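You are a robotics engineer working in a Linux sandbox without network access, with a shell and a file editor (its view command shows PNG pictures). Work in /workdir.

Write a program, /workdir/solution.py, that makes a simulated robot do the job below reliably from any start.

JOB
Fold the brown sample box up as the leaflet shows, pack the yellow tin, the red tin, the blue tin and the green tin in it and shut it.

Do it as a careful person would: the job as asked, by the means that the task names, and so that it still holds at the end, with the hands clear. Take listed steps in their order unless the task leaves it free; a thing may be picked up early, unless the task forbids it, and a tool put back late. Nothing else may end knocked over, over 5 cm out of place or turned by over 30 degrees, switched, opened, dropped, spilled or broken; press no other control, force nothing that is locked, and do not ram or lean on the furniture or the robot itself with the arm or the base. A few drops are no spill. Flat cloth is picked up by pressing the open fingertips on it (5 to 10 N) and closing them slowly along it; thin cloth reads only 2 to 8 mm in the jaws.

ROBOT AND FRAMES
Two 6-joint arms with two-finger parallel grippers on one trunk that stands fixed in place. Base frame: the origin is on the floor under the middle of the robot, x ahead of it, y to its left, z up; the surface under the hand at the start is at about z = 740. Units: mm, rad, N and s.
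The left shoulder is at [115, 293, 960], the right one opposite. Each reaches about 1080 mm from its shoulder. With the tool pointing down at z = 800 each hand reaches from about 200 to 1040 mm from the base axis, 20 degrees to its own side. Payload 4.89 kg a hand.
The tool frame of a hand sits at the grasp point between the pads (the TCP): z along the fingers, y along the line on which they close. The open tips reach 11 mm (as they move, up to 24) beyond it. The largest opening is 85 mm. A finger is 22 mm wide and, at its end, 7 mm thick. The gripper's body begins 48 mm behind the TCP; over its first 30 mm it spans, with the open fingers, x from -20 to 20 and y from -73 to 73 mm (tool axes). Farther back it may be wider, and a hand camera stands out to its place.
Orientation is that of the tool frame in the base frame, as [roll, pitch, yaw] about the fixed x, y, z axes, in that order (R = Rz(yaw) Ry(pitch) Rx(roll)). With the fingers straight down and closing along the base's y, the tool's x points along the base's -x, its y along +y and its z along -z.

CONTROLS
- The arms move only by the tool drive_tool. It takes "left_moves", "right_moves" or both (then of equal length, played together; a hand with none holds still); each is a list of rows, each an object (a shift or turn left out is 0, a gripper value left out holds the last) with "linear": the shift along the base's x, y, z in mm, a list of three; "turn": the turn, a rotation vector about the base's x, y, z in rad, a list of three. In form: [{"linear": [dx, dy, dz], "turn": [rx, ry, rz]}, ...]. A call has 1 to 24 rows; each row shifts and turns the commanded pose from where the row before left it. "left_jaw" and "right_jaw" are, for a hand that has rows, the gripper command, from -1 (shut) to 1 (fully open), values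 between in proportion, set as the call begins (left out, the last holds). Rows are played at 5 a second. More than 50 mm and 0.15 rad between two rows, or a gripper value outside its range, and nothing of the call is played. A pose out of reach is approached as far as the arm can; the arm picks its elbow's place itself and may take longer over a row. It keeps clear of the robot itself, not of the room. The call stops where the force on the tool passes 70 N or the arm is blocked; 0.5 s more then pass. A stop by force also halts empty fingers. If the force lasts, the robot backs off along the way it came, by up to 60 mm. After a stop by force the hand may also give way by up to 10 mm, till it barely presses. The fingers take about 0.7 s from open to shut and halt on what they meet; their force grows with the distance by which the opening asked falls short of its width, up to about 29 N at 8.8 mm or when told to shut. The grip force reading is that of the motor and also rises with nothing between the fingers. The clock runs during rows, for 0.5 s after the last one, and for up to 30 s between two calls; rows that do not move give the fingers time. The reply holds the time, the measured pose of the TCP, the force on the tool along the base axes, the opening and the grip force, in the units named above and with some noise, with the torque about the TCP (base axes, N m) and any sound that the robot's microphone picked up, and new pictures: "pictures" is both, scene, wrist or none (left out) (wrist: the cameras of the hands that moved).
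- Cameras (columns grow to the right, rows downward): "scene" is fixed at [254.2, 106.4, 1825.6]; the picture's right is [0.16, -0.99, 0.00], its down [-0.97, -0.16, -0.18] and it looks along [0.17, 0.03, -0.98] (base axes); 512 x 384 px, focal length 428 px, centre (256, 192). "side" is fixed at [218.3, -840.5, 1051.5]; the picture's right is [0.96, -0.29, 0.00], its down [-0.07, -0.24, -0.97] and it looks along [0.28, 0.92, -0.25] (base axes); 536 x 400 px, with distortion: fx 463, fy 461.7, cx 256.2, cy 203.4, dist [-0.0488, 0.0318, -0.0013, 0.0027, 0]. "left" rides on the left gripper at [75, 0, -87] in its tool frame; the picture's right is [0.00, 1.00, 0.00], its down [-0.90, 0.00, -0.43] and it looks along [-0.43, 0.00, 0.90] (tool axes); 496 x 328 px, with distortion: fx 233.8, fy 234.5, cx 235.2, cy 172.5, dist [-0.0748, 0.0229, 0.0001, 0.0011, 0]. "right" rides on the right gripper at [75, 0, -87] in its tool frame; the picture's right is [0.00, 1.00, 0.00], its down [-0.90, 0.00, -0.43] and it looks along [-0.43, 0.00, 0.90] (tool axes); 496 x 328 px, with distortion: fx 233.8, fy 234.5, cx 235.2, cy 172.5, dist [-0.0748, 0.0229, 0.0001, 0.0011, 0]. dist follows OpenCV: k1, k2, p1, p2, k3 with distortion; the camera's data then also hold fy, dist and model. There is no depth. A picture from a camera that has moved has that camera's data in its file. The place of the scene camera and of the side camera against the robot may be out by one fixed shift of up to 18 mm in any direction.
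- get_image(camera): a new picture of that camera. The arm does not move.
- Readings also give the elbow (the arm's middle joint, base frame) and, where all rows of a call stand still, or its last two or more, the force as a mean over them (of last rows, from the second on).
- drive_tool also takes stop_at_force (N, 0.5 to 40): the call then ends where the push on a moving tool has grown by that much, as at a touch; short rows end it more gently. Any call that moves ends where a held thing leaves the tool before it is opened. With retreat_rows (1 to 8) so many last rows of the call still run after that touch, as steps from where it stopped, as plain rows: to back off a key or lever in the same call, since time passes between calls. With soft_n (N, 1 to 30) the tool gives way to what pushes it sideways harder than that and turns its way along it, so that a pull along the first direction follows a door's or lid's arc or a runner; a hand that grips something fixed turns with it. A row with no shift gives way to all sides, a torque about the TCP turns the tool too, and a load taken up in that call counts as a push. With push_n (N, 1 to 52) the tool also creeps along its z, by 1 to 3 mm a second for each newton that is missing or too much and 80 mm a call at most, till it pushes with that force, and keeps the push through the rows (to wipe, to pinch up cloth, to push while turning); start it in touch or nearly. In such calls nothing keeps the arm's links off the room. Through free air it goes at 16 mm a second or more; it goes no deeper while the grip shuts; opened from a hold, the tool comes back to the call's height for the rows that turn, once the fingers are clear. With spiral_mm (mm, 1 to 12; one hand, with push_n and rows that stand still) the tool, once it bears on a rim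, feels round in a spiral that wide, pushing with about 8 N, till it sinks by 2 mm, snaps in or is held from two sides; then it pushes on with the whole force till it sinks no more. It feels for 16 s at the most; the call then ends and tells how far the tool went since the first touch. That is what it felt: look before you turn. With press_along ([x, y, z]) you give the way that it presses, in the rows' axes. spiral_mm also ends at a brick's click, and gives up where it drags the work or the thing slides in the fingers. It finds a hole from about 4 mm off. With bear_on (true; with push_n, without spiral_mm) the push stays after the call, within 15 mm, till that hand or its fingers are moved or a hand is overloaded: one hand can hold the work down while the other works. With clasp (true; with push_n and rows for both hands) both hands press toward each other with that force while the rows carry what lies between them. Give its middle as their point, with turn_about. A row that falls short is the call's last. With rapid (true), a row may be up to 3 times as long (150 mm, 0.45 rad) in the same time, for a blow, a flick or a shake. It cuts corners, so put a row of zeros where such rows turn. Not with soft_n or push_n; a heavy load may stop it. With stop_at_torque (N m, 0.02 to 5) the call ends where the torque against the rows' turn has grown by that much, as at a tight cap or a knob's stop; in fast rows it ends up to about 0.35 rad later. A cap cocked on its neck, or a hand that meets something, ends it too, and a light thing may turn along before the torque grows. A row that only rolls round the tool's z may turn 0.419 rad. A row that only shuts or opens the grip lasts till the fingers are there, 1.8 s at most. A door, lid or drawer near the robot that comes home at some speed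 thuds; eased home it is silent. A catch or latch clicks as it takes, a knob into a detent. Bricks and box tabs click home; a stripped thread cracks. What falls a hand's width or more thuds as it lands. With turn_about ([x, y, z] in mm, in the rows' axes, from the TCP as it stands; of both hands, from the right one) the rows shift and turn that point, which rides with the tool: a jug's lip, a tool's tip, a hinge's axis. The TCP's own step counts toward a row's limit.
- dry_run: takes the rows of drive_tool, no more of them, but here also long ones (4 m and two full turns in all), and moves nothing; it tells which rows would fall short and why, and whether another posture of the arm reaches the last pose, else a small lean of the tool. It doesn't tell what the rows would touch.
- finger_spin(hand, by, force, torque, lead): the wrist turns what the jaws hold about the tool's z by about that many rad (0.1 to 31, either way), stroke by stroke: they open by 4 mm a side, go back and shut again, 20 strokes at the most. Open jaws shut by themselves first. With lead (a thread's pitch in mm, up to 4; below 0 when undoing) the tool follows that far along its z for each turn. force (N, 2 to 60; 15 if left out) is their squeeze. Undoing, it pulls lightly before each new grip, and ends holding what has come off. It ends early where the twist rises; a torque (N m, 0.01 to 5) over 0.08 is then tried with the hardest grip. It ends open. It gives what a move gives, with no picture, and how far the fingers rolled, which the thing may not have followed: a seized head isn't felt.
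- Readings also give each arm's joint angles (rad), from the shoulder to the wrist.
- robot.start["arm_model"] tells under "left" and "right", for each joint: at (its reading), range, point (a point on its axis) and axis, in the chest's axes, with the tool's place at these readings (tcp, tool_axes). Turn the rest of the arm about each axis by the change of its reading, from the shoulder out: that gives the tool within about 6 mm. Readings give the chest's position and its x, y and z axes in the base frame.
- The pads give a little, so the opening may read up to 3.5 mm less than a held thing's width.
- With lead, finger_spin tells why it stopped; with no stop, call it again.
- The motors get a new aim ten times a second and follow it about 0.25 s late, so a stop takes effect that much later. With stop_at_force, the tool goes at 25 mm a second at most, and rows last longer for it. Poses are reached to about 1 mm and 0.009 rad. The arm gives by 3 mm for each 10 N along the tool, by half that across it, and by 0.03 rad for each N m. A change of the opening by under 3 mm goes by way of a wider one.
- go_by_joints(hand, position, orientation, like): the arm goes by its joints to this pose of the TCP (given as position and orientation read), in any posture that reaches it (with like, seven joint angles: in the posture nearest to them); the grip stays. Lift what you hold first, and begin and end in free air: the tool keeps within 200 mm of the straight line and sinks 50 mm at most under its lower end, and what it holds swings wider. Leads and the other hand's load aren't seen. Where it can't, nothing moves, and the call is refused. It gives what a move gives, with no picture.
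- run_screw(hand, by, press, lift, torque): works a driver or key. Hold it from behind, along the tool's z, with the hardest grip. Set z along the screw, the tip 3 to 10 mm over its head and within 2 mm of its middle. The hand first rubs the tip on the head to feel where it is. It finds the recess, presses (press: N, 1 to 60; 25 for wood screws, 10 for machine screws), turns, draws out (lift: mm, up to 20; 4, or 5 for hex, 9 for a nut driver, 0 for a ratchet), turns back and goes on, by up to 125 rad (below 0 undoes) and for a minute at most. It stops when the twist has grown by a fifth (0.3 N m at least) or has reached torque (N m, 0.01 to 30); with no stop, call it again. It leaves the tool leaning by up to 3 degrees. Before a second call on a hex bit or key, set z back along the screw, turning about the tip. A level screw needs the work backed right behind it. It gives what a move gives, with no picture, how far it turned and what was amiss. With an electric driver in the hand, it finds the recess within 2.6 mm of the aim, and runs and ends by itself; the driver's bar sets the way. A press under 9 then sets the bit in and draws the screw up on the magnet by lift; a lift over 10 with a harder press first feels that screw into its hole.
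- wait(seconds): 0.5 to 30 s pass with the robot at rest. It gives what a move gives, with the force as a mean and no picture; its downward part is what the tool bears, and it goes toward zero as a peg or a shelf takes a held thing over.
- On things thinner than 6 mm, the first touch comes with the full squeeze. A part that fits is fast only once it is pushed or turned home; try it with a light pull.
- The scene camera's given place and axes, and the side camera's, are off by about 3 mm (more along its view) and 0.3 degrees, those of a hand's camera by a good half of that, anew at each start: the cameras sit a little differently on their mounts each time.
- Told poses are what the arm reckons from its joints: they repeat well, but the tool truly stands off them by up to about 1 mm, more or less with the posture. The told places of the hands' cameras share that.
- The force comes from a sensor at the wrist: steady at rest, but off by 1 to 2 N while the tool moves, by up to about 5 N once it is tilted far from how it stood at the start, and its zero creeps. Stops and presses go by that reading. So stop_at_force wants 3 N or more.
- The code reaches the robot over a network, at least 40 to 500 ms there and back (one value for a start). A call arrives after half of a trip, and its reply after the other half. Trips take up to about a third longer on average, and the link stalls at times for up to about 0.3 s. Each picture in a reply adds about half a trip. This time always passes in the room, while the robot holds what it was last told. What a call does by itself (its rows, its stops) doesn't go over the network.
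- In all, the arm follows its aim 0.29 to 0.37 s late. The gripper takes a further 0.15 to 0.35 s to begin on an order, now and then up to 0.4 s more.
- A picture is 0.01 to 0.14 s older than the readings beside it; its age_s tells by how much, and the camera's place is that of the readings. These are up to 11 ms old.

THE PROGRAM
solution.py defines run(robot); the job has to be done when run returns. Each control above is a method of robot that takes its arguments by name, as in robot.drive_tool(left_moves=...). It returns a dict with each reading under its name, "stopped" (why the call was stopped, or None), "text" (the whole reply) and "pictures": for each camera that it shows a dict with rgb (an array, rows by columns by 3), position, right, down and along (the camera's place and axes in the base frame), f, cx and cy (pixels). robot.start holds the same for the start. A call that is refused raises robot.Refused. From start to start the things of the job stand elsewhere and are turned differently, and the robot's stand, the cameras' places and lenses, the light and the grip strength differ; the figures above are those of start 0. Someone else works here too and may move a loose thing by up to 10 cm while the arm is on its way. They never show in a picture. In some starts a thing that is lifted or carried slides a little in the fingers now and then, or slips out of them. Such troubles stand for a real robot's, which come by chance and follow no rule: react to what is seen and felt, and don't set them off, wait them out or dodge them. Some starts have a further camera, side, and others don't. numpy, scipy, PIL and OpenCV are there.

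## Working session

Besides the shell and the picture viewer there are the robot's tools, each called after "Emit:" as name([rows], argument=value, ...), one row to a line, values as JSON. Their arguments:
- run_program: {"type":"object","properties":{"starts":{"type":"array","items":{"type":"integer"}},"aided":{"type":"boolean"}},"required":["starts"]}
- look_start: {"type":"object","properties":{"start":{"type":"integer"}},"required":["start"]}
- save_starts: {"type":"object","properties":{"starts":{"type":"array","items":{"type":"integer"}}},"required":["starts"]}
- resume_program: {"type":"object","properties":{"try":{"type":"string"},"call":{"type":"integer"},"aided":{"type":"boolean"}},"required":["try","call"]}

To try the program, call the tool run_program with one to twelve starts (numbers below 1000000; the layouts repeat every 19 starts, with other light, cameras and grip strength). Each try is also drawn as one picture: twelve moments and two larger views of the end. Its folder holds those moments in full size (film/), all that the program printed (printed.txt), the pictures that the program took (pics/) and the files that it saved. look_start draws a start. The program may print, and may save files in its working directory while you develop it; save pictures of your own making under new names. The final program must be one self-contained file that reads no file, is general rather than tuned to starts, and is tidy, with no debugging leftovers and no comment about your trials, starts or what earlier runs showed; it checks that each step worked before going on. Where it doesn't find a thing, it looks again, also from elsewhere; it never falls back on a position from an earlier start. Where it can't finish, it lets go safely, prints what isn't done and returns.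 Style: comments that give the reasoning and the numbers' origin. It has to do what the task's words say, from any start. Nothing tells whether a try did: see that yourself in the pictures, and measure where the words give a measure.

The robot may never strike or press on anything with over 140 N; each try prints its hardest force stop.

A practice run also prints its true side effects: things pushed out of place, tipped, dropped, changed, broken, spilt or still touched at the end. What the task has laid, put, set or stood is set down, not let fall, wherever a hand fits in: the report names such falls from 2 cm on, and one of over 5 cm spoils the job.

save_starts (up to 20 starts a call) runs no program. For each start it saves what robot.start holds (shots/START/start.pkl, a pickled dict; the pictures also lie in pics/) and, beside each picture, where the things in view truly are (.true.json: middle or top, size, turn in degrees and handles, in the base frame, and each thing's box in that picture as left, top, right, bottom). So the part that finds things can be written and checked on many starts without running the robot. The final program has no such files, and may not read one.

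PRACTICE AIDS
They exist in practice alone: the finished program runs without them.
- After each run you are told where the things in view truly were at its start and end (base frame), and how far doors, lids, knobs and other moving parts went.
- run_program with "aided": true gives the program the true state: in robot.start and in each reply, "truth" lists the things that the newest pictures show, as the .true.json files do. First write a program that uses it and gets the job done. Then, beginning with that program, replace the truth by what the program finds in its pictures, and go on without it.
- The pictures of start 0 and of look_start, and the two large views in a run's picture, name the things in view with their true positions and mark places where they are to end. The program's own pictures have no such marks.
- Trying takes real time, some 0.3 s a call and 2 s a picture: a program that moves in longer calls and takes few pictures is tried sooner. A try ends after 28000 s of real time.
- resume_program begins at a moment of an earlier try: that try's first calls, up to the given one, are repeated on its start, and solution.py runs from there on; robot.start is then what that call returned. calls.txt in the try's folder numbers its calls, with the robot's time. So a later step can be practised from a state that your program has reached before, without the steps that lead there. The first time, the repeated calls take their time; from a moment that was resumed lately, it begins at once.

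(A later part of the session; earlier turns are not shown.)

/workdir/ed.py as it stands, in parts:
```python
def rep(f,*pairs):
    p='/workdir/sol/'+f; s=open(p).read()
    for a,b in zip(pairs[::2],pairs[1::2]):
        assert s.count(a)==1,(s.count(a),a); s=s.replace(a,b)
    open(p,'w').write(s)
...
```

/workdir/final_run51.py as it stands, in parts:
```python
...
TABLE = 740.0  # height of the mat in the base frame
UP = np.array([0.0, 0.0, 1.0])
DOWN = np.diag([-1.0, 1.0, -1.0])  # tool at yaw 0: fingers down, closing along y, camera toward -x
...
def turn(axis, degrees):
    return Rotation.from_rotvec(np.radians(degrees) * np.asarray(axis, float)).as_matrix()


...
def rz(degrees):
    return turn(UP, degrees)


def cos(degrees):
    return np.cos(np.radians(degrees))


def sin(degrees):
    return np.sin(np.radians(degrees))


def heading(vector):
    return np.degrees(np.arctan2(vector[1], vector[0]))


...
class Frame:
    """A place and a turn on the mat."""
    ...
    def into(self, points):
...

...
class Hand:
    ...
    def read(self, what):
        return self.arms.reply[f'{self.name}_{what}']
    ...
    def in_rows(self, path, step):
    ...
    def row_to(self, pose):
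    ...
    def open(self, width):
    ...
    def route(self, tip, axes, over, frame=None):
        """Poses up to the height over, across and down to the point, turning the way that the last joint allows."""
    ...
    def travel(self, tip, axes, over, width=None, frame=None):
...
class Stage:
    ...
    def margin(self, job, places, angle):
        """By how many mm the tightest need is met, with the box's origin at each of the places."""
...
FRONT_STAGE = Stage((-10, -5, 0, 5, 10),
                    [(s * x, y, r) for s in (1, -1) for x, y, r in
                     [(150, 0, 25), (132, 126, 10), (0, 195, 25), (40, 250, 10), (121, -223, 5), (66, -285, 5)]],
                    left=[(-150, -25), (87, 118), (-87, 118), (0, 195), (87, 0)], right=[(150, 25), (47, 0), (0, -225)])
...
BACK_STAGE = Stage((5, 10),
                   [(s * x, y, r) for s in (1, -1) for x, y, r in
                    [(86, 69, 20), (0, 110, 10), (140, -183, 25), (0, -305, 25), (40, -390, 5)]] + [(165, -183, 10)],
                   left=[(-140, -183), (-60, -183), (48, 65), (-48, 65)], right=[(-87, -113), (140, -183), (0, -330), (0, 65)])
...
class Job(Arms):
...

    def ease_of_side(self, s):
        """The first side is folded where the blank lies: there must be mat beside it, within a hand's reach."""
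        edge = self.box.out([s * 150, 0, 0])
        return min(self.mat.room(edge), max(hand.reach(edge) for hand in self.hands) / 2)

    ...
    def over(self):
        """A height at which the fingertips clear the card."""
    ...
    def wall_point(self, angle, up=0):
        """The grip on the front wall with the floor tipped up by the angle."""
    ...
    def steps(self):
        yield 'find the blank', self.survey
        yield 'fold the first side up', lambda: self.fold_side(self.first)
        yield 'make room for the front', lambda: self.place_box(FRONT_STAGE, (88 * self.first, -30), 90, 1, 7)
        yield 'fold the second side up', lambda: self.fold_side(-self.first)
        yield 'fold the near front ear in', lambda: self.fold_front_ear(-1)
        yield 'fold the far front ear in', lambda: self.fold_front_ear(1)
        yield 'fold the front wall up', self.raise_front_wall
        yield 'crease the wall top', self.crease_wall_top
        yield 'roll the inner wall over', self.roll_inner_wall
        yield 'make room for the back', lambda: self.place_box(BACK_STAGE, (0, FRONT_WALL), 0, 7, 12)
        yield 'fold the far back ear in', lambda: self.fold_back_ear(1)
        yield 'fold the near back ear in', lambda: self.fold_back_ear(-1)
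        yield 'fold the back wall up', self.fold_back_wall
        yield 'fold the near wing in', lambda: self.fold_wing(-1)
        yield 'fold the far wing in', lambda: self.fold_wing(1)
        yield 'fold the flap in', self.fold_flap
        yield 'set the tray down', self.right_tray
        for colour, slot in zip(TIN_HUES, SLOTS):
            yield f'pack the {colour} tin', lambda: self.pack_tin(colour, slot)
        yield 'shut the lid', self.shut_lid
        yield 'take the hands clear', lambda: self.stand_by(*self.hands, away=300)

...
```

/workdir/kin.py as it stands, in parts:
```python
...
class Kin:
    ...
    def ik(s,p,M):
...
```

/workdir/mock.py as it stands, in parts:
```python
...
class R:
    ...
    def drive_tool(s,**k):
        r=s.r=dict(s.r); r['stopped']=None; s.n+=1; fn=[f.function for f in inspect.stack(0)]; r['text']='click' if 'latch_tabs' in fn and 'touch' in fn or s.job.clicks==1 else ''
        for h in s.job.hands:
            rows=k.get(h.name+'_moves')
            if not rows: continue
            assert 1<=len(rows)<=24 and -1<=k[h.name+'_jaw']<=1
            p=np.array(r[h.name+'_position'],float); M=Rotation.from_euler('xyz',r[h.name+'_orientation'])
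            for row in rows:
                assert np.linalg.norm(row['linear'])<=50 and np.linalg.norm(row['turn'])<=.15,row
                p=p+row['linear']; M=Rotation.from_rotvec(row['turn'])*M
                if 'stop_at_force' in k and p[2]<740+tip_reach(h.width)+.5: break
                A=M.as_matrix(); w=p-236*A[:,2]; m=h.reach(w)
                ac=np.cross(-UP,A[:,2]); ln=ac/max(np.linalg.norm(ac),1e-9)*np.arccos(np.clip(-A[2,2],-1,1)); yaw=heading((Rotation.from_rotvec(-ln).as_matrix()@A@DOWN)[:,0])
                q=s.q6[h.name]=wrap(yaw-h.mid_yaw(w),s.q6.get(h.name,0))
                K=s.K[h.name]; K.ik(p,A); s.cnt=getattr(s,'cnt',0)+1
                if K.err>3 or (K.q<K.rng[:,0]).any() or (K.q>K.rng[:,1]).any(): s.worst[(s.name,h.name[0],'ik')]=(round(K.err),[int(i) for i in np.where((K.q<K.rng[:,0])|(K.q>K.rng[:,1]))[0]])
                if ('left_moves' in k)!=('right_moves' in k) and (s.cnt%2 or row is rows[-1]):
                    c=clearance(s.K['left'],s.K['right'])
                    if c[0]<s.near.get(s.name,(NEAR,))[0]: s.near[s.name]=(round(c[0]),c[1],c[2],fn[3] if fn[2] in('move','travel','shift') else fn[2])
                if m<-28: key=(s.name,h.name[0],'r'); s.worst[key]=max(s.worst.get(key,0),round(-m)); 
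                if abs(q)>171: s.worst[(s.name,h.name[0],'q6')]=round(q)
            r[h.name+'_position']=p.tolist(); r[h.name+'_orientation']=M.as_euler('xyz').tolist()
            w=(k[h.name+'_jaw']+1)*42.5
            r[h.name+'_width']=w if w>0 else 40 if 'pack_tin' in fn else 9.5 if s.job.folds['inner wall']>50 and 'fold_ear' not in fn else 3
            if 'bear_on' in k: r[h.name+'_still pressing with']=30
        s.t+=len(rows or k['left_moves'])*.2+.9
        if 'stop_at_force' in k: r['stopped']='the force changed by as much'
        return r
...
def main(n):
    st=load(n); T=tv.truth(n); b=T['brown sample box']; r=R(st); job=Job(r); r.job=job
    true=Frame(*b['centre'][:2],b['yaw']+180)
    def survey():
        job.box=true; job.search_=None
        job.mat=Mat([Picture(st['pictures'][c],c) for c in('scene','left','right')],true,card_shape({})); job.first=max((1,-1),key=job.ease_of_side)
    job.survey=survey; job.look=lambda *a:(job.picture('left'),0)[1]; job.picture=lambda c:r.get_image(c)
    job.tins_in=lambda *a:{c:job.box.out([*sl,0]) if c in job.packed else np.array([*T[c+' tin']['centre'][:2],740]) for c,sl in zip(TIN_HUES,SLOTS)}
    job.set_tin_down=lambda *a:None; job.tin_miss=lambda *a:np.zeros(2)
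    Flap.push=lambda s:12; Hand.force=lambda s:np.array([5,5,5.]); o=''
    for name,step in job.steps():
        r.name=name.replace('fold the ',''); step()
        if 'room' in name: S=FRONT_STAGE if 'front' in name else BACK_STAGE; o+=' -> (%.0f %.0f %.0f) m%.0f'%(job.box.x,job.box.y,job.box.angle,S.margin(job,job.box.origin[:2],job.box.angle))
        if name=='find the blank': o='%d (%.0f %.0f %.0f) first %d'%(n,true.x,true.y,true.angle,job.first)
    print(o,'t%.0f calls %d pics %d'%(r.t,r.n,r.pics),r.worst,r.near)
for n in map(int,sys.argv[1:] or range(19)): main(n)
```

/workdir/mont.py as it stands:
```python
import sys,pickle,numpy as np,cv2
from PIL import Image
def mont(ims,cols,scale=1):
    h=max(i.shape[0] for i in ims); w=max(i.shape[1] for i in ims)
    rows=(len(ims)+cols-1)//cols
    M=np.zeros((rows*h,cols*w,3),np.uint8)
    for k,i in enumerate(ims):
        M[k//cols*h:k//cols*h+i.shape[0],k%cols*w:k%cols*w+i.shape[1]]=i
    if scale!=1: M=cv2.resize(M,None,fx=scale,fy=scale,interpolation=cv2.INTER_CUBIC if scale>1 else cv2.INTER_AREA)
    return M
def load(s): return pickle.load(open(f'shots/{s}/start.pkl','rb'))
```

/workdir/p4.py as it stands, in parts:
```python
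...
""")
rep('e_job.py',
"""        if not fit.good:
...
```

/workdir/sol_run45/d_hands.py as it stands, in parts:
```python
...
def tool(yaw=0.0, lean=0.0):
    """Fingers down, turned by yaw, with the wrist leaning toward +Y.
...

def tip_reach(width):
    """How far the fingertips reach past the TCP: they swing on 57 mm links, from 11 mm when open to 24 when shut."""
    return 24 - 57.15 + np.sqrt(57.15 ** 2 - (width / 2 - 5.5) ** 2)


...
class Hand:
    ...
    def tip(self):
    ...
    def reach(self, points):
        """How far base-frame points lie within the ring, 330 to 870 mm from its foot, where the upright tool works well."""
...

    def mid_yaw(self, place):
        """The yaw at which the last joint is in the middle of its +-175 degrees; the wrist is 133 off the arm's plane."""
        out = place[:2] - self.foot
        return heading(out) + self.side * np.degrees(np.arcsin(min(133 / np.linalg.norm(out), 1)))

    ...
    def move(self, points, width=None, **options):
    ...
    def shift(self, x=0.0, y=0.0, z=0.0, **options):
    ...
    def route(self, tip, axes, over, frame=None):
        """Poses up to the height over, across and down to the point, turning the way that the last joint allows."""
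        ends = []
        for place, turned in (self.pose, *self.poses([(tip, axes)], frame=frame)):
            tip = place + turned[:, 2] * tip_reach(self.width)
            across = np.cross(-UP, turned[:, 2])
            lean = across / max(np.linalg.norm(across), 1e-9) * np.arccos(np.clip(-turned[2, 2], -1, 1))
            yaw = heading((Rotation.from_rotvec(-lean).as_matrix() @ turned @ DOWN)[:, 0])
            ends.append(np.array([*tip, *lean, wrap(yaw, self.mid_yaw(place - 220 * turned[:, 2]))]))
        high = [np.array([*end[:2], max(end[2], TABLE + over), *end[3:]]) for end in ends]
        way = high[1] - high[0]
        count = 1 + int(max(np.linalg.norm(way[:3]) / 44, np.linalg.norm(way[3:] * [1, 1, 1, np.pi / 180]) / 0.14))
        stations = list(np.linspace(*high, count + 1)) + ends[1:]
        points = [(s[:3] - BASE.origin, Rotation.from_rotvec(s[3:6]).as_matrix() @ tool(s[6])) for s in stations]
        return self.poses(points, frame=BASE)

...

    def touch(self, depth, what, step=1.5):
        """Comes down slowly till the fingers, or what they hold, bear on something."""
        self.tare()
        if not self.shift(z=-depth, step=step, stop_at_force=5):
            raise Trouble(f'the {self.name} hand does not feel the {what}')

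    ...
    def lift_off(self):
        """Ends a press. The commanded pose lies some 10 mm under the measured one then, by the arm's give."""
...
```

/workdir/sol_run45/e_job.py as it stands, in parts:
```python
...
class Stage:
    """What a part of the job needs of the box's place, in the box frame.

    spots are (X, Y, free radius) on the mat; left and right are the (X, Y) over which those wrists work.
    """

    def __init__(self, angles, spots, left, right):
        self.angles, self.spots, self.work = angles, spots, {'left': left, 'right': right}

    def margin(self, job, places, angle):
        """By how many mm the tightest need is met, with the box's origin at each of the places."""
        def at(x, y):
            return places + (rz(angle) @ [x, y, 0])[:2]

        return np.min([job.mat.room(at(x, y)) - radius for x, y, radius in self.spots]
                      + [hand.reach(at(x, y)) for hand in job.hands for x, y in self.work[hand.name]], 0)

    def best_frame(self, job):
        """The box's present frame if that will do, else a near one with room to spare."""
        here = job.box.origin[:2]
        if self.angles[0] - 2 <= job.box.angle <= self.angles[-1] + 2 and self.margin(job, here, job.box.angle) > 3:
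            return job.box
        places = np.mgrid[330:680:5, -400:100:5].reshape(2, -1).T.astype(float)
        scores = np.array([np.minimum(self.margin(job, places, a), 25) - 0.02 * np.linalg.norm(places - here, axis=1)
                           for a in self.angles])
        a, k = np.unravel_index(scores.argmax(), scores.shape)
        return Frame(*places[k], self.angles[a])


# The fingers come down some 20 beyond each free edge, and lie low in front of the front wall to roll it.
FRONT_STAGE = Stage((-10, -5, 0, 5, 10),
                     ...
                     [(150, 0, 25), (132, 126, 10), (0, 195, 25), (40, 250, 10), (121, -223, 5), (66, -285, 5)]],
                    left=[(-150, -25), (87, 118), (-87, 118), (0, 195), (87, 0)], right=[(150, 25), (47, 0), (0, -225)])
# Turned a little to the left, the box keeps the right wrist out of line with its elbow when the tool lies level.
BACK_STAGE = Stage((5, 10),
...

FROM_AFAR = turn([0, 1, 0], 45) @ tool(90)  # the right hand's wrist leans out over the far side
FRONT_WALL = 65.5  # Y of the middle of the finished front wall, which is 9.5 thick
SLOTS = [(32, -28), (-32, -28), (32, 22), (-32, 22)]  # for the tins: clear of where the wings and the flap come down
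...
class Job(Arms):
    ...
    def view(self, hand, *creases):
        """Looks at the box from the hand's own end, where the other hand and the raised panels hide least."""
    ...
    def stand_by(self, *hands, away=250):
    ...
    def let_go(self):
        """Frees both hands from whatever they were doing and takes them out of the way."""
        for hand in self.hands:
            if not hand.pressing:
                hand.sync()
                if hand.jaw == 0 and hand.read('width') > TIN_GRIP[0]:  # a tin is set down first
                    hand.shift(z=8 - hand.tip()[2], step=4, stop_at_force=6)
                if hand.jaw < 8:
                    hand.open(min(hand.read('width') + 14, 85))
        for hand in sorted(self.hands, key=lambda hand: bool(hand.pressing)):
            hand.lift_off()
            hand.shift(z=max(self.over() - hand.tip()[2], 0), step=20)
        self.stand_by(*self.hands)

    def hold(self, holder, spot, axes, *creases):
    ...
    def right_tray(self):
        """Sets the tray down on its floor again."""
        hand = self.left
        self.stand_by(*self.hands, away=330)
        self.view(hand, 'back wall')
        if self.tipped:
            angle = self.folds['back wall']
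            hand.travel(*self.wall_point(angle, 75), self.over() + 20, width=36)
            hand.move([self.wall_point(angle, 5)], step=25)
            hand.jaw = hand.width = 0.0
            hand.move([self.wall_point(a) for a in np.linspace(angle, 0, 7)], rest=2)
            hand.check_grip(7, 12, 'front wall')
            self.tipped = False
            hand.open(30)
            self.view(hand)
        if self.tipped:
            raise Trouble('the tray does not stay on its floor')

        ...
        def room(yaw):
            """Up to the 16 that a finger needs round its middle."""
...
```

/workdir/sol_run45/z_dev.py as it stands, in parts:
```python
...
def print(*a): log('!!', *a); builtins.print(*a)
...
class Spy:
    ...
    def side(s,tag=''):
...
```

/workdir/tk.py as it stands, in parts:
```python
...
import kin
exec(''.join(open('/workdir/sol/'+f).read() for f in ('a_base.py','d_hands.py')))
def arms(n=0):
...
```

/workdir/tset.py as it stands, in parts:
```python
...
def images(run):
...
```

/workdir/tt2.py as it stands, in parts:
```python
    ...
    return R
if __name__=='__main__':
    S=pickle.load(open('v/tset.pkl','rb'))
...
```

View /workdir/runs/051_start329/film.png

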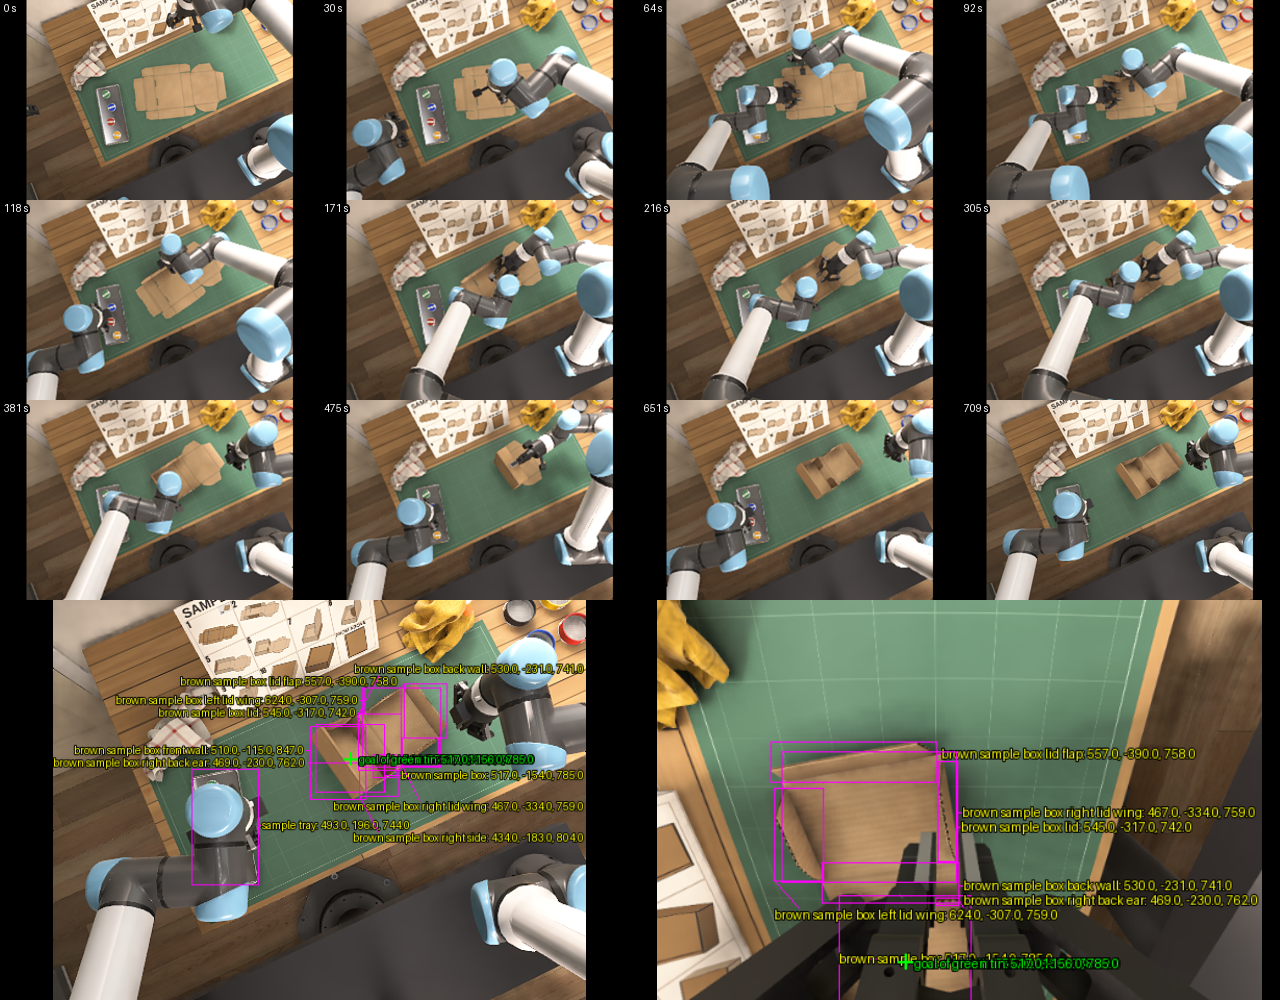

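```bash
cd /workdir && cat kin.py && cat > extra.py <<'E'

def run(robot):
    sp=Spy(robot); job=Job(sp); sp.job=job
    job.box=Frame(513.9,-139.4,10); job.tipped=True
    job.folds.update({'front wall':90,'wall top':88,'inner wall':92,'back wall':38.8,'flap':59})
    for s in(1,-1): job.folds.update({('side',s):90,('front ear',s):90,('back ear',s):88,('wing',s):97})
    builtins.print(robot.start['text'][:900])
    h=job.left
    path=h.in_rows(h.route(*job.wall_point(38.8,75),job.over()+20),45); keep=h.pose
    rows=[h.row_to(p) for p in path]; h.pose=keep
    builtins.print(len(rows),robot.dry_run(left_moves=rows[:24])['text'])
    try: h.travel(*job.wall_point(38.8,75),job.over()+20,width=36)
    except Trouble as t: builtins.print(t)
    builtins.print(job.reply['text']); builtins.print(path[-1][0])
    sp.side()
E
./mk dev
```

```text
import numpy as np
from scipy.spatial.transform import Rotation as Ro
J=[0,1,3,4,5,6]
class Kin:
    def __init__(s,st,name):
        m=st['arm_model'][name]; s.at=np.array(m['at'])[J]; s.P=np.array(m['point'],float)[J]+[0,0,960]; s.A=np.array(m['axis'],float)[J]; s.A/=np.linalg.norm(s.A,axis=1)[:,None]
        s.tcp=np.array(m['tcp'],float)+[0,0,960]; s.R0=Ro.from_euler('xyz',st[name+'_orientation']).as_matrix(); s.q=s.at.copy(); s.rng=np.array(m['range'])[J]
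    def fk(s,q):
        R=np.eye(3); t=np.zeros(3); P=[];A=[]
        for p,a,d in zip(s.P,s.A,q-s.at):
            P.append(R@p+t); A.append(R@a); r=Ro.from_rotvec(a*d).as_matrix(); t=t+R@(p-r@p); R=R@r
        return np.array(P),np.array(A),R@s.tcp+t,R@s.R0
    def ik(s,p,M):
        for _ in range(12):
            P,A,c,R=s.fk(s.q); e=np.r_[p-c,200*Ro.from_matrix(M@R.T).as_rotvec()]
            if np.linalg.norm(e)<.5: break
            Jm=np.r_[np.cross(A,c-P).T,200*A.T]; s.q=s.q+np.linalg.solve(Jm.T@Jm+20*np.eye(6),Jm.T@e)
        s.err=np.linalg.norm(e); s.P_,s.A_,s.c,s.R=P,A,c,R
    def caps(s):
        P,A,c,R=s.P_,s.A_,s.c,s.R; z=R[:,2]; x=R[:,0]; y=R[:,1]; n=(P[1]-P[0]); n/=np.linalg.norm(n)
        el=P[2]+n*138
        return {'sh':(P[0],P[1]+n*40,60),'up':(P[1],el,56),'el':(el,P[2],56),'fore':(P[2],P[3],42),'w1':(P[3]-n*10,P[4],42),'w2':(P[4],P[5],42),'w3':(P[5]-z*10,c-z*110,40),
                'jaw':(c-z*66-y*45,c-z*66+y*45,20),'fing':(c-z*60,c+z*12,14),'cam':(c-z*100+x*40,c-z*100+x*80,20)}
def segd(a,b,c,d):
    t=np.linspace(0,1,13)[:,None]; p=a+(b-a)*t; u=d-c; k=np.clip((p-c)@u/(u@u),0,1)[:,None]; return np.linalg.norm(p-c-k*u,axis=1).min()
def clearance(L,R):
    a,b=L.caps(),R.caps(); return min((segd(*u[:2],*v[:2])-u[2]-v[2],k,l) for k,u in a.items() for l,v in b.items() if k not in('sh','up') and l!='sh' or k=='up' and l in('w3','w2','w1','fore'))
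1425 solution.py
```

Emit:
resume_program(try="051_start329", call=289)

```text
start 329: the program ran to its end; ended at 658 s after 2 calls; force stops 0; side effects: none; picture: runs/052_start329/film.png
truly, at the start (base frame, mm): brown sample box middle [482.0, -109.0, 741.0], turned 161.0 degrees; yellow tin middle [391.0, 212.0, 754.0], turned -123.0 degrees; brown sample box inside top [481.0, -111.0, 743.0], turned 161.0 degrees; red tin middle [461.0, 212.0, 754.0], turned -109.0 degrees; blue tin middle [525.0, 181.0, 754.0], turned -95.0 degrees; green tin middle [596.0, 181.0, 754.0], turned -81.0 degrees; sample box leaflet middle [849.0, -145.0, 873.0], turned -89.0 degrees; brown sample box left back ear middle [557.0, -232.0, 741.0], turned to 0.0 degrees (shut 90.0, open 0.0); brown sample box left side middle [586.0, -144.0, 741.0], turned to 0.0 degrees (shut 90.0, open 0.0); brown sample box left lid wing middle [518.0, -315.0, 741.0], turned to 0.0 degrees (shut 90.0, open 0.0); brown sample box left front ear middle [617.0, -54.0, 741.0], turned to -0.0 degrees (shut 90.0, open 0.0); brown sample box back wall middle [452.0, -197.0, 741.0], turned to -0.0 degrees (shut 90.0, open 0.0); yellow t-shirt middle [761.0, -530.0, 775.0], its own corners (two of the hem, then the upper outer ends) [[842.0, -535.0, 742.0], [766.0, -553.0, 741.0], [745.0, -432.0, 741.0], [822.0, -603.0, 743.0]], the middle of its top edge [669.0, -477.0, 742.0], 17% lying open; brown sample box lid middle [424.0, -281.0, 741.0], turned to 0.0 degrees (shut 90.0, open 0.0); brown sample box front wall middle [511.0, -21.0, 741.0], turned to -0.0 degrees (shut 90.0, open 0.0); brown sample box lid flap middle [397.0, -360.0, 741.0], turned to 0.0 degrees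 (shut 90.0, open 0.0)
truly, at the end (base frame, mm): brown sample box middle [517.0, -154.0, 785.0], turned -170.0 degrees; yellow tin middle [391.0, 212.0, 754.0], turned -123.0 degrees; brown sample box inside top [517.0, -156.0, 785.0], turned -170.0 degrees; red tin middle [461.0, 212.0, 754.0], turned -109.0 degrees; blue tin middle [525.0, 181.0, 754.0], turned -95.0 degrees; green tin middle [596.0, 181.0, 754.0], turned -81.0 degrees; brown sample box wall top middle [513.0, -133.0, 864.0], turned to 87.2 degrees (shut 90.0, open 0.0); brown sample box front wall middle [510.0, -115.0, 847.0], turned to 89.4 degrees (shut 90.0, open 0.0); brown sample box inner wall middle [511.0, -121.0, 843.0], turned to 91.9 degrees (shut 90.0, open 0.0); brown sample box left front ear middle [567.0, -108.0, 845.0], turned to 89.6 degrees (shut 90.0, open 0.0); brown sample box right front ear middle [454.0, -128.0, 845.0], turned to 89.6 degrees (shut 90.0, open 0.0); brown sample box left side middle [605.0, -154.0, 804.0], turned to 90.0 degrees (shut 90.0, open 0.0); brown sample box right side middle [434.0, -183.0, 804.0], turned to 89.1 degrees (shut 90.0, open 0.0); brown sample box left back ear middle [587.0, -210.0, 762.0], turned to 88.3 degrees (shut 90.0, open 0.0); brown sample box right back ear middle [469.0, -230.0, 762.0], turned to 88.4 degrees (shut 90.0, open 0.0); brown sample box lid flap middle [557.0, -390.0, 758.0], turned to 59.1 degrees (shut 90.0, open 0.0)
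truly, parts that move: brown sample box left back ear turns from 90 (shut) to 0 (open) degrees: 0 at the start, -13.7 to 158.1 on the way, 88.3 at the end; brown sample box left side turns from 90 (shut) to 0 (open) degrees: 0 at the start, 0 to 141.1 on the way, 90 at the end; brown sample box left lid wing turns from 90 (shut) to 0 (open) degrees: 0 at the start, 0 to 172 on the way, 97.6 at the end; brown sample box left front ear turns from 90 (shut) to 0 (open) degrees: -0 at the start, -13.7 to 160.8 on the way, 89.6 at the end; brown sample box back wall turns from 90 (shut) to 0 (open) degrees: -0 at the start, -0.9 to 90.6 on the way, 38.8 at the end; brown sample box lid turns from 90 (shut) to 0 (open) degrees: 0 at the start, -0.2 to 0.2 on the way, 0 at the end; brown sample box front wall turns from 90 (shut) to 0 (open) degrees: -0 at the start, -0.1 to 90.5 on the way, 89.4 at the end; brown sample box lid flap turns from 90 (shut) to 0 (open) degrees: 0 at the start, 0 to 112.8 on the way, 59.1 at the end
time: 654.2
left_position: [534.6, -248.8, 952.3]
left_orientation: [3.138, -0.003, 1.738]
left_ft_force: [0.1, 0.9, -0.4]
left_mean force: [0.12, 0.36, -0.04]
left_moment: [-0.14, 0.03, 0.01]
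left_width: 25.3
left_grasp_force: 0.1
left_joint angles: [0.791, 0.852, 0.0, 0.834, 1.686, 1.574, -0.613]
left_elbow: [280.1, 188.0, 1240.0]
right_position: [469.8, -469.4, 919.1]
right_orientation: [3.141, 0.0, -1.571]
right_ft_force: [-0.1, 0.3, 0.1]
right_mean force: [-0.24, 0.31, 0.11]
right_moment: [-0.06, 0.01, -0.01]
right_width: 9.7
right_grasp_force: 0.1
right_joint angles: [-0.45, -0.075, 0.0, 2.251, 2.175, 1.571, -2.021]
right_elbow: [34.1, -399.9, 1384.0]
left joints allow a turn about the tool's z of: [2.443, -3.665]
chest position: [0.1, -0.2, 960.0]
chest axes: [[1.0, -0.0001, 0.0], [0.0001, 1.0, 0.0001], [0.0, -0.0001, 1.0]]
15 left hand would fall short: row 14 (row 14: joint 3 at its end (1 is at the shoulder); short by 4.0 mm and 0.14 rad; no clear posture reaches the last pose from here; it does with the tool turned by [-0.157, -0.175, -0.122] rad about the base axes)
out of reach
time: 658.3
left_position: [520.7, -178.1, 936.2]
left_orientation: [2.525, -0.063, -3.068]
left_ft_force: [-0.4, 1.0, -0.1]
left_moment: [-0.09, 0.0, -0.04]
left_width: 35.9
left_grasp_force: 0.1
left_joint angles: [0.838, 1.264, 0.0, 0.058, 0.782, 1.89, 0.979]
left_elbow: [326.0, 114.1, 1088.1]
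left hand out of reach, approached as far as the arm can: row 14 (row 14: joint 3 at its end (1 is at the shoulder); short by 5.0 mm and 0.14 rad)
right_position: [469.8, -469.2, 919.1]
right_orientation: [3.141, 0.0, -1.569]
right_ft_force: [0.1, 0.5, -0.3]
right_moment: [-0.09, 0.04, 0.01]
right_width: 9.7
right_grasp_force: 0.0
right_joint angles: [-0.45, -0.075, 0.0, 2.251, 2.175, 1.571, -2.021]
right_elbow: [34.1, -399.9, 1384.0]
left joints allow a turn about the tool's z of: [4.014, -2.094]
chest position: [0.1, -0.1, 960.0]
chest axes: [[1.0, 0.0, 0.0], [0.0, 1.0, 0.0], [0.0, 0.0, 1.0]]
[ 520.  -174.   913.8]
```

```bash
cd /workdir && rm -f extra.py && cp final_run51.py solution.py && python - <<'E'
from mont import load
import numpy as np
np.set_printoptions(precision=2,suppress=True,linewidth=160)
st=load(0)
for n in('left','right'):
    m=st['arm_model'][n]
    for k in m: print(n,k,np.array(m[k]).tolist())
E
python - <<'E'
import sys; sys.path.insert(0,'/workdir')
import os; os.chdir('/workdir')
from tset import images
import json,numpy as np
for run in('runs/051_start381','runs/051_start323'):
    I=images(run); print(run)
    for n,p in I.items():
        if ('381' in run and 100<n<215) or ('323' in run and n>290):
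            j=json.load(open(p+'.json')); print(n,p.split('/')[-1],np.round(j['position']).astype(int).tolist(),end='; ')
    print()
E
```

```text
left at [-0.41103, 0.04643, 0.0, 1.77203, 1.82195, 1.57027, -0.41242]
left range [[-2.96706, 2.96706], [-1.65806, 1.95477], [0.0, 0.0], [0.03491, 2.86234], [-1.15192, 4.76475], [-2.96706, 2.96706], [-3.05433, 3.05433]]
left point [[60.0, 420.0, 0.0], [115.1, 293.5, 0.0], [115.1, 293.5, 0.0], [80.9, 421.5, 424.5], [429.3, 573.3, 328.4], [480.0, 456.9, 328.4], [572.1, 497.0, 228.8]]
left axis [[0.0, 0.0, -1.0], [-0.3996, 0.9167, 0.0], [0.0, 0.0, 0.0], [-0.3996, 0.9167, 0.0], [0.3996, -0.9167, 0.0], [0.9167, 0.3996, 0.0035], [-0.0034, -0.001, 1.0]]
left slides [False, False, False, False, False, False, False]
left tcp [572.5, 497.1, 86.7]
left tool_axes [[-1.0, 0.0014, -0.0034], [0.0014, 1.0, 0.001], [0.0034, 0.001, -1.0]]
right at [0.46583, 0.33912, 0.0, 1.4118, 1.75161, 1.57115, 0.4653]
right range [[-2.96706, 2.96706], [-1.65806, 1.95477], [0.0, 0.0], [0.03491, 2.86234], [-1.15192, 4.76475], [-2.96706, 2.96706], [-3.05433, 3.05433]]
right point [[60.0, -420.0, 0.0], [-2.0, -296.7, 0.0], [-2.0, -296.7, 0.0], [183.2, -350.2, 400.8], [527.8, -177.0, 330.6], [470.7, -63.6, 330.6], [560.2, -18.7, 230.7]]
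right axis [[0.0, 0.0, 1.0], [-0.4491, 0.8935, 0.0], [0.0, 0.0, 0.0], [-0.4491, 0.8935, 0.0], [0.4491, -0.8935, 0.0], [-0.8935, -0.4491, -0.0008], [0.0009, 0.0, -1.0]]
right slides [False, False, False, False, False, False, False]
right tcp [560.3, -18.7, 88.6]
right tool_axes [[-1.0, -0.0005, -0.0009], [-0.0005, 1.0, 0.0], [0.0009, 0.0, -1.0]]
runs/051_start381
106 133_left [478, -99, 982]; 124 154_left [480, -100, 979]; 142 174_left [480, -98, 981]; 146 178_left [480, -98, 981]; 156 190_left [483, -96, 982]; 180 217_left [480, -97, 966]; 184 221_left [480, -96, 967]; 209 249_left [481, -103, 980]; 212 252_right [424, -209, 961]; 
runs/051_start323
291 337_left [286, 295, 955]; 293 339_left [287, 295, 888]; 297 343_left [481, 38, 926]; 300 346_left [490, -49, 865]; 303 349_left [489, -49, 891]; 304 350_scene [242, 46, 1811]; 306 352_left [449, 476, 1107]; 308 354_left [344, 295, 947]; 310 356_left [345, 296, 881]; 319 365_scene [242, 46, 1811]; 321 367_left [450, 476, 1112]; 322 368_scene [242, 46, 1811]; 324 370_left [351, 270, 947]; 326 372_left [352, 270, 881]; 330 376_left [416, 43, 918]; 333 379_left [423, -44, 857]; 336 382_left [424, -44, 882]; 337 383_scene [242, 46, 1811]; 339 385_left [410, 267, 947]; 341 387_left [408, 266, 880]; 345 391_left [478, 50, 919]; 348 394_left [483, 13, 857]; 351 397_left [484, 13, 882]; 352 398_scene [242, 46, 1811]; 354 400_left [450, 476, 1108]; 355 401_scene [242, 46, 1811]; 357 403_left [479, 264, 946]; 359 405_left [479, 265, 881]; 363 409_left [416, 45, 919]; 366 412_left [418, 6, 868]; 369 415_left [418, 6, 894]; 372 418_left [443, 72, 1030]; 391 438_right [478, -262, 938]; 
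```

```bash
cd /workdir && sed -n '308,324p' runs/051_start323/calls.txt | tr '\n' ';'; python - <<'E'
import cv2,numpy as np
r='runs/051_start323/pics/'
ims=[cv2.resize(cv2.imread(r+n+'.png'),(496,328)) for n in('350_scene','354_left','356_left','365_scene','367_left','370_left')]
cv2.imwrite('v/a.png',np.vstack([np.hstack(ims[:3]),np.hstack(ims[3:])]))
E
```

```text
308 737.8 s get_image;309 740.0 s drive_tool;310 740.4 s get_image;311 742.4 s drive_tool;312 745.1 s drive_tool;313 747.5 s drive_tool;314 749.8 s drive_tool;315 752.1 s drive_tool;316 754.2 s drive_tool;317 755.5 s drive_tool;318 758.6 s drive_tool;319 759.0 s get_image;320 762.5 s drive_tool;321 762.9 s get_image;322 763.8 s get_image;323 768.3 s drive_tool;324 768.6 s get_image;
```

View /workdir/v/a.png

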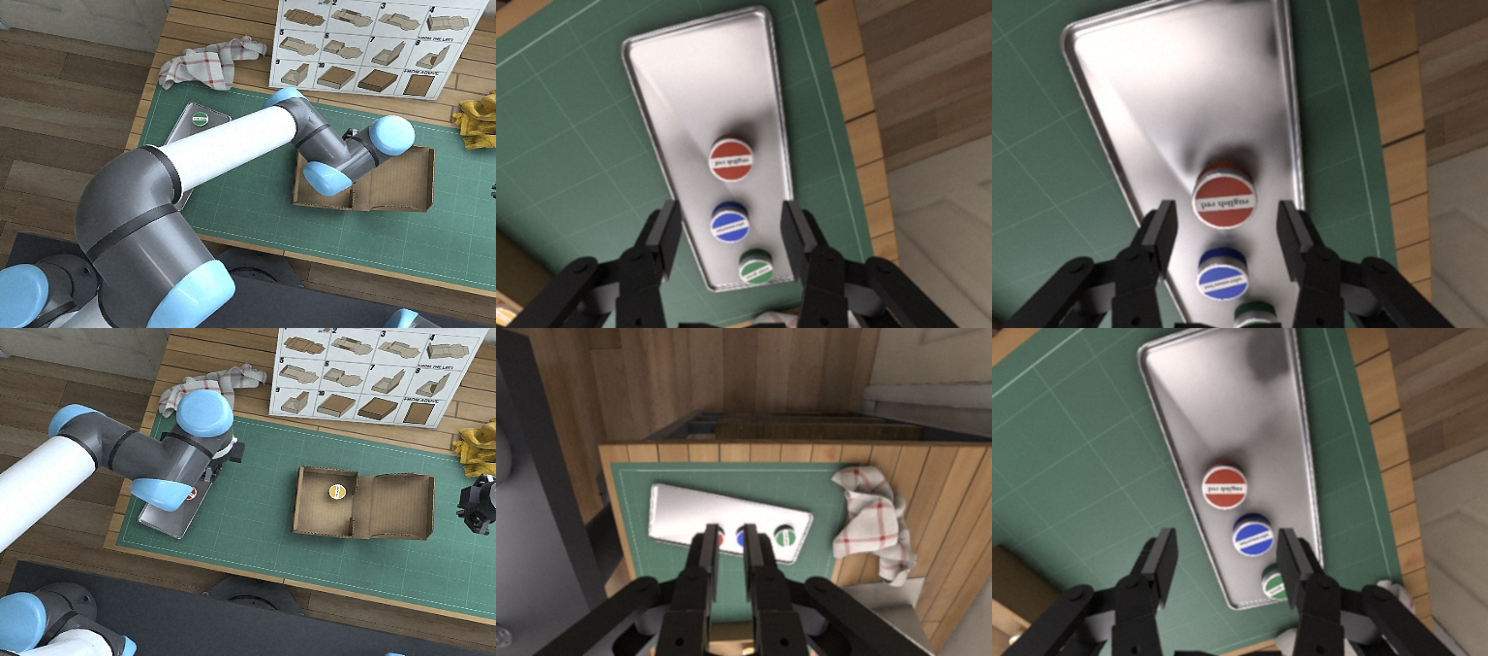

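```bash
cd /workdir && cat > treach.py <<'E'
# spare reach (mm to the straight elbow) of every step's poses, over all box frames that a stage accepts
import sys,re
src=open('mock.py').read().replace("for n in map(int,sys.argv[1:] or range(19)): main(n)","")
src=src.replace("K=s.K[h.name]; K.ik(p,A);","REC.append((s.name,h.name,s.job.box.into(p),s.job.box.axes.T@A[:,2],'stand_by' in fn or 'survey' in fn or 'seek_tin' in fn or 'take_tin' in fn)); JOB[:]=[s.job]; continue\n                K=s.K[h.name]; K.ik(p,A);")
REC=[];JOB=[]
exec(src)
def spare(side,p,z):
    w=p-241.7*z; o=w[...,:2]-[60,420*side]; r=np.linalg.norm(o,axis=-1)
    h=np.arctan2(o[...,1],o[...,0])+side*np.arcsin(133/r)
    e=np.stack([np.cos(h),np.sin(h)],-1); ze=(z[...,:2]*e).sum(-1); zz=z[...,2]; k=np.hypot(ze,zz)
    return 817-np.hypot(np.sqrt(r*r-133**2)+100*zz/k,w[...,2]-960-100*ze/k)
if __name__=='__main__':
    print('check',spare(1,np.array([520.7,-178.1,936.2]),Rotation.from_euler('xyz',[2.525,-.063,-3.068]).as_matrix()[:,2]))
    main(0); job=JOB[0]; job.mat.distance[:]=100
    names=list(dict.fromkeys(r[0] for r in REC)); a=names.index('make room for the front'); b=names.index('make room for the back')
    places=np.mgrid[330:680:10,-400:100:10].reshape(2,-1).T.astype(float)
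    for S,ns in((FRONT_STAGE,names[a+1:b]),(BACK_STAGE,names[b+1:])) if b else ():
        for name in ns:
            o=[]
            for hn,side in(('left',1),('right',-1)):
                rs=[r for r in REC if r[0]==name and r[1]==hn and not r[4] and abs(r[2][1])<420]
                if not rs: continue
                P=np.array([r[2] for r in rs]); Z=np.array([r[3] for r in rs]); res=[]
                for lim in(3,25):
                    worst=(1e9,)
                    for ang in S.angles:
                        ok=places[S.margin(job,places,ang)>=lim]
                        sp=spare(side,(P@rz(ang).T)[None]+np.c_[ok,np.full(len(ok),740)][:,None],np.broadcast_to(Z@rz(ang).T,(len(ok),*Z.shape)))
                        i,k=np.unravel_index(np.nanargmin(sp),sp.shape); worst=min(worst,(round(sp[i,k]),tuple(map(int,ok[i])),ang,tuple(map(int,P[k])),round(np.degrees(np.arcsin(Z[k,1])))))
                    res.append(worst)
                if res[0][0]<45: o.append('%s %s | %d'%(hn[0],res[0],res[1][0]))
            print('%-22s'%name,*o)
E
sed -i 's/^            def ease/&/' treach.py; python - <<'E'
import re
s=open('/workdir/treach.py').read()
s=s.replace("names=list(dict.fromkeys(r[0] for r in REC)); a=names.index('make room for the front'); b=names.index('make room for the back')","names=[n.replace('fold the ','') for n,_ in job.steps()]; a=names.index('make room for the front'); b=names.index('make room for the back')")
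open('/workdir/treach.py','w').write(s)
E
python treach.py
```

```text
check 0.374447350481546
0 (468 -100 -7) first 1 -> (468 -100 -7) m25 -> (460 -90 5) m25 t724 calls 274 pics 46 {} {}
second side up        
near front ear in     
far front ear in      
front wall up         
crease the wall top    l (-56, (360, -370), 10, (0, 89, 42), 52) | -30
roll the inner wall over r (-121, (650, -10), 10, (126, 40, 106), 0) | -102
far back ear in       
near back ear in      
back wall up          
near wing in           l (44, (440, -180), 10, (-97, -182, 176), 0) | 68
far wing in            r (44, (670, 90), 10, (141, -183, 176), 0) | 56
flap in               
set the tray down      l (0, (630, -80), 5, (0, -26, 190), 36) | 21
pack the yellow tin   
pack the red tin      
pack the blue tin     
pack the green tin    
shut the lid          
take the hands clear  
```

```bash
cd /workdir && python - <<'E'
from ed import rep
rep('d_hands.py','''def tip_reach(width):''','''def lean_and_yaw(axes):
    """The rotation vector by which tool axes lean off upright, and the yaw that is left without it."""
    across = np.cross(-UP, axes[:, 2])
    lean = across / max(np.linalg.norm(across), 1e-9) * np.arccos(np.clip(-axes[2, 2], -1, 1))
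    return lean, heading((Rotation.from_rotvec(-lean).as_matrix() @ axes @ DOWN)[:, 0])


def tip_reach(width):''',
'''            across = np.cross(-UP, turned[:, 2])
            lean = across / max(np.linalg.norm(across), 1e-9) * np.arccos(np.clip(-turned[2, 2], -1, 1))
            yaw = heading((Rotation.from_rotvec(-lean).as_matrix() @ turned @ DOWN)[:, 0])
''','''            lean, yaw = lean_and_yaw(turned)
''',
'''    def mid_yaw(self, place):''','''    def stretch(self, tips, along):
        """How far the elbow is from straight with the fingers pointing along a way; leaning away costs much reach.

        From the arm model: the wrist lies 265 behind the tips and 133 off the arm's plane. In that plane a link of 100,
        square to the fingers, leads to the forearm's end, which gets 817 from the shoulder (at z = 960) at the most.
        """
        wrist = tips - 265 * along - [*self.foot, 960]
        radius = np.hypot(wrist[..., 0], wrist[..., 1])
        plane = np.arctan2(wrist[..., 1], wrist[..., 0]) + self.side * np.arcsin(133 / radius)
        tilt = np.arctan2(along[0] * np.cos(plane) + along[1] * np.sin(plane), -along[2])
        return 817 - np.hypot(np.sqrt(radius ** 2 - 133 ** 2) - 100 * np.cos(tilt), wrist[..., 2] - 100 * np.sin(tilt))

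    def mid_yaw(self, place):''',
'''    def touch(self, depth, what, step=1.5):''','''    def rise(self, height):
        """Straight up from the work. The tool comes upright on the way, or it might get out of reach."""
        self.lift_off()
        x, y, z = self.tip()
        self.move([(np.array([x, y, max(z, height)]), tool(lean_and_yaw(self.pose[1])[1] - self.arms.box.angle))], step=20)

    def touch(self, depth, what, step=1.5):''')
rep('e_job.py','''    spots are (X, Y, free radius) on the mat; left and right are the (X, Y) over which those wrists work.
    """

    def __init__(self, angles, spots, left, right):
        self.angles, self.spots, self.work = angles, spots, {'left': left, 'right': right}
''','''    spots are (X, Y, free radius) on the mat; left and right are the (X, Y) over which those wrists work.
    leaning are the (hand, fingertips, tool axes) at which a tool leans farthest from its arm.
    """

    def __init__(self, angles, spots, left, right, leaning=()):
        self.angles, self.spots, self.work, self.leaning = angles, spots, {'left': left, 'right': right}, leaning
''','''        def at(x, y):
            return places + (rz(angle) @ [x, y, 0])[:2]

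        return np.min([job.mat.room(at(x, y)) - radius for x, y, radius in self.spots]
                      + [hand.reach(at(x, y)) for hand in job.hands for x, y in self.work[hand.name]], 0)
''','''        def at(x, y, z=0):
            return places + rz(angle) @ [x, y, z]

        return np.min([job.mat.room(at(x, y)) - radius for x, y, radius in self.spots]
                      + [hand.reach(at(x, y)) for hand in job.hands for x, y in self.work[hand.name]]
                      + [getattr(job, name).stretch(at(*tip), rz(angle) @ axes[:, 2]) - 15 for name, tip, axes in self.leaning], 0)
''','''        here = job.box.origin[:2]
''','''        here = job.box.origin
''','''        places = np.mgrid[330:680:5, -400:100:5].reshape(2, -1).T.astype(float)
''','''        places = np.mgrid[330:680:5, -400:100:5, TABLE:TABLE + 1].reshape(3, -1).T
''','''        return Frame(*places[k], self.angles[a])


''','''        return Frame(*places[k, :2], self.angles[a])


FROM_AFAR = turn([0, 1, 0], 45) @ tool(90)  # the right hand's wrist leans out over the far side

''','''                    left=[(-150, -25), (87, 118), (-87, 118), (0, 195), (87, 0)], right=[(150, 25), (47, 0), (0, -225)])
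''','''                    left=[(-150, -25), (87, 118), (-87, 118), (0, 195), (87, 0)], right=[(150, 25), (47, 0), (0, -225)],
                    leaning=[('left', (0, 108, 28), tool(0, -52)), ('right', (110, 40, 90), FROM_AFAR)])
''','''FROM_AFAR = turn([0, 1, 0], 45) @ tool(90)  # the right hand's wrist leans out over the far side
FRONT_WALL''','''FRONT_WALL''',
'''        for hand in sorted(self.hands, key=lambda hand: bool(hand.pressing)):
            hand.lift_off()
            hand.shift(z=max(self.over() - hand.tip()[2], 0), step=20)
        self.stand_by(*self.hands)
''','''        for hand in sorted(self.hands, key=lambda hand: bool(hand.pressing)):  # the worker may lean over the holder
            hand.rise(self.over())
            self.stand_by(hand, away=400)
''','''        """Sets the tray down on its floor again."""
        hand = self.left
        self.stand_by(*self.hands, away=330)
        self.view(hand, 'back wall')
        if self.tipped:
            angle = self.folds['back wall']
''','''        """Sets the tray down on its floor again, with the hand that tipped it: the left one would have to lean too far."""
        hand = self.right
        self.stand_by(*self.hands, away=330)
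        self.view(self.left, 'back wall')
        if self.tipped:
            angle = self.folds['back wall']
            self.stand_by(self.left, away=330)
''','''            hand.open(30)
            self.view(hand)
        if self.tipped:''','''            hand.open(30)
            self.stand_by(hand, away=330)
            self.view(self.left)
        if self.tipped:''')
E
sed -i 's/job.box.origin\[:2\],job.box.angle/job.box.origin,job.box.angle/' mock.py
sed -i 's/places=np.mgrid\[330:680:10,-400:100:10\].reshape(2,-1).T.astype(float)/places=np.mgrid[330:680:10,-400:100:10,740:741].reshape(3,-1).T.astype(float)/; s/np.c_\[ok,np.full(len(ok),740)\]\[:,None\]/ok[:,None]/' treach.py
./mk final; python treach.py; (NEAR=20 python mock.py 0 1 2 3 4 5 6 7 8 9 > v/m1.txt 2>&1 &  NEAR=20 python mock.py 10 11 12 13 14 15 16 17 18 > v/m2.txt 2>&1; wait); cat v/m1.txt v/m2.txt | sed "s/'far back ear in': ([^)]*),\? \?//; s/'far wing in': ([^)]*),\? \?//; s/'flap in': ([^)]*),\? \?//"
```

```text
1354 solution.py
check 0.374447350481546
0 (468 -100 -7) first 1 -> (468 -100 -7) m25 -> (460 -90 5) m25 t730 calls 276 pics 46 {} {}
second side up        
near front ear in     
far front ear in      
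front wall up         
crease the wall top    l (18, (430, -280, 740), -5, (0, 89, 42), 52) | 41
roll the inner wall over r (11, (500, 60, 740), -10, (116, 64, 106), 0) | 33
far back ear in       
near back ear in      
back wall up          
near wing in           l (44, (440, -180, 740), 10, (-97, -182, 176), 0) | 68
far wing in            r (44, (670, 90, 740), 10, (141, -183, 176), 0) | 56
flap in               
set the tray down     
pack the yellow tin   
pack the red tin      
pack the blue tin     
pack the green tin    
shut the lid          
take the hands clear  
0 (468 -100 -7) first 1 -> (468 -100 -7) m25 -> (460 -90 5) m25 t730 calls 276 pics 46 {} {}
1 (547 -184 -31) first -1 -> (505 -240 -10) m10 -> (495 -140 5) m26 t757 calls 284 pics 48 {} {}
2 (352 -148 146) first -1 -> (400 -150 5) m25 -> (390 -50 5) m25 t754 calls 283 pics 48 {} {}
3 (570 -190 9) first -1 -> (550 -190 -10) m18 -> (525 -125 5) m25 t752 calls 284 pics 48 {} {}
4 (498 -213 33) first 1 -> (525 -195 10) m15 -> (505 -55 5) m25 t747 calls 282 pics 48 {} {}
5 (555 -56 15) first -1 -> (525 -85 -10) m25 -> (515 -75 5) m25 t753 calls 284 pics 48 {} {}
6 (482 -109 -19) first 1 -> (495 -140 10) m25 -> (490 -80 10) m25 t746 calls 284 pics 48 {} {}
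7 (417 -208 -28) first 1 -> (485 -210 -10) m25 -> (465 -140 10) m27 t751 calls 284 pics 48 {} {}
8 (425 -185 -4) first 1 -> (505 -185 -10) m25 -> (485 -145 5) m26 t750 calls 284 pics 48 {} {}
9 (501 -57 7) first -1 -> (470 -80 -10) m25 -> (455 -35 5) m25 t740 calls 282 pics 48 {} {}
10 (425 -120 32) first 1 -> (445 -120 -5) m25 -> (445 -80 5) m25 t749 calls 284 pics 48 {} {}
11 (557 -168 4) first 1 -> (557 -168 4) m20 -> (530 -120 5) m25 t734 calls 276 pics 46 {} {}
12 (352 -167 -4) first 1 -> (435 -205 10) m15 -> (415 -85 5) m17 t747 calls 284 pics 48 {} {}
13 (496 -197 16) first 1 -> (510 -200 10) m18 -> (495 -140 5) m26 t755 calls 284 pics 48 {} {}
14 (391 -167 -21) first 1 -> (405 -165 5) m25 -> (405 -65 5) m25 t737 calls 282 pics 48 {} {}
15 (391 -80 29) first 1 -> (405 -80 0) m25 -> (405 -40 5) m25 t741 calls 282 pics 48 {} {}
16 (518 -197 23) first 1 -> (540 -210 -5) m17 -> (525 -125 5) m25 t759 calls 285 pics 48 {} {}
17 (489 -264 -16) first 1 -> (560 -180 -5) m25 -> (530 -120 5) m25 t753 calls 284 pics 48 {} {}
18 (437 -200 -3) first 1 -> (510 -215 0) m20 -> (505 -105 5) m27 t749 calls 284 pics 48 {} {}
```

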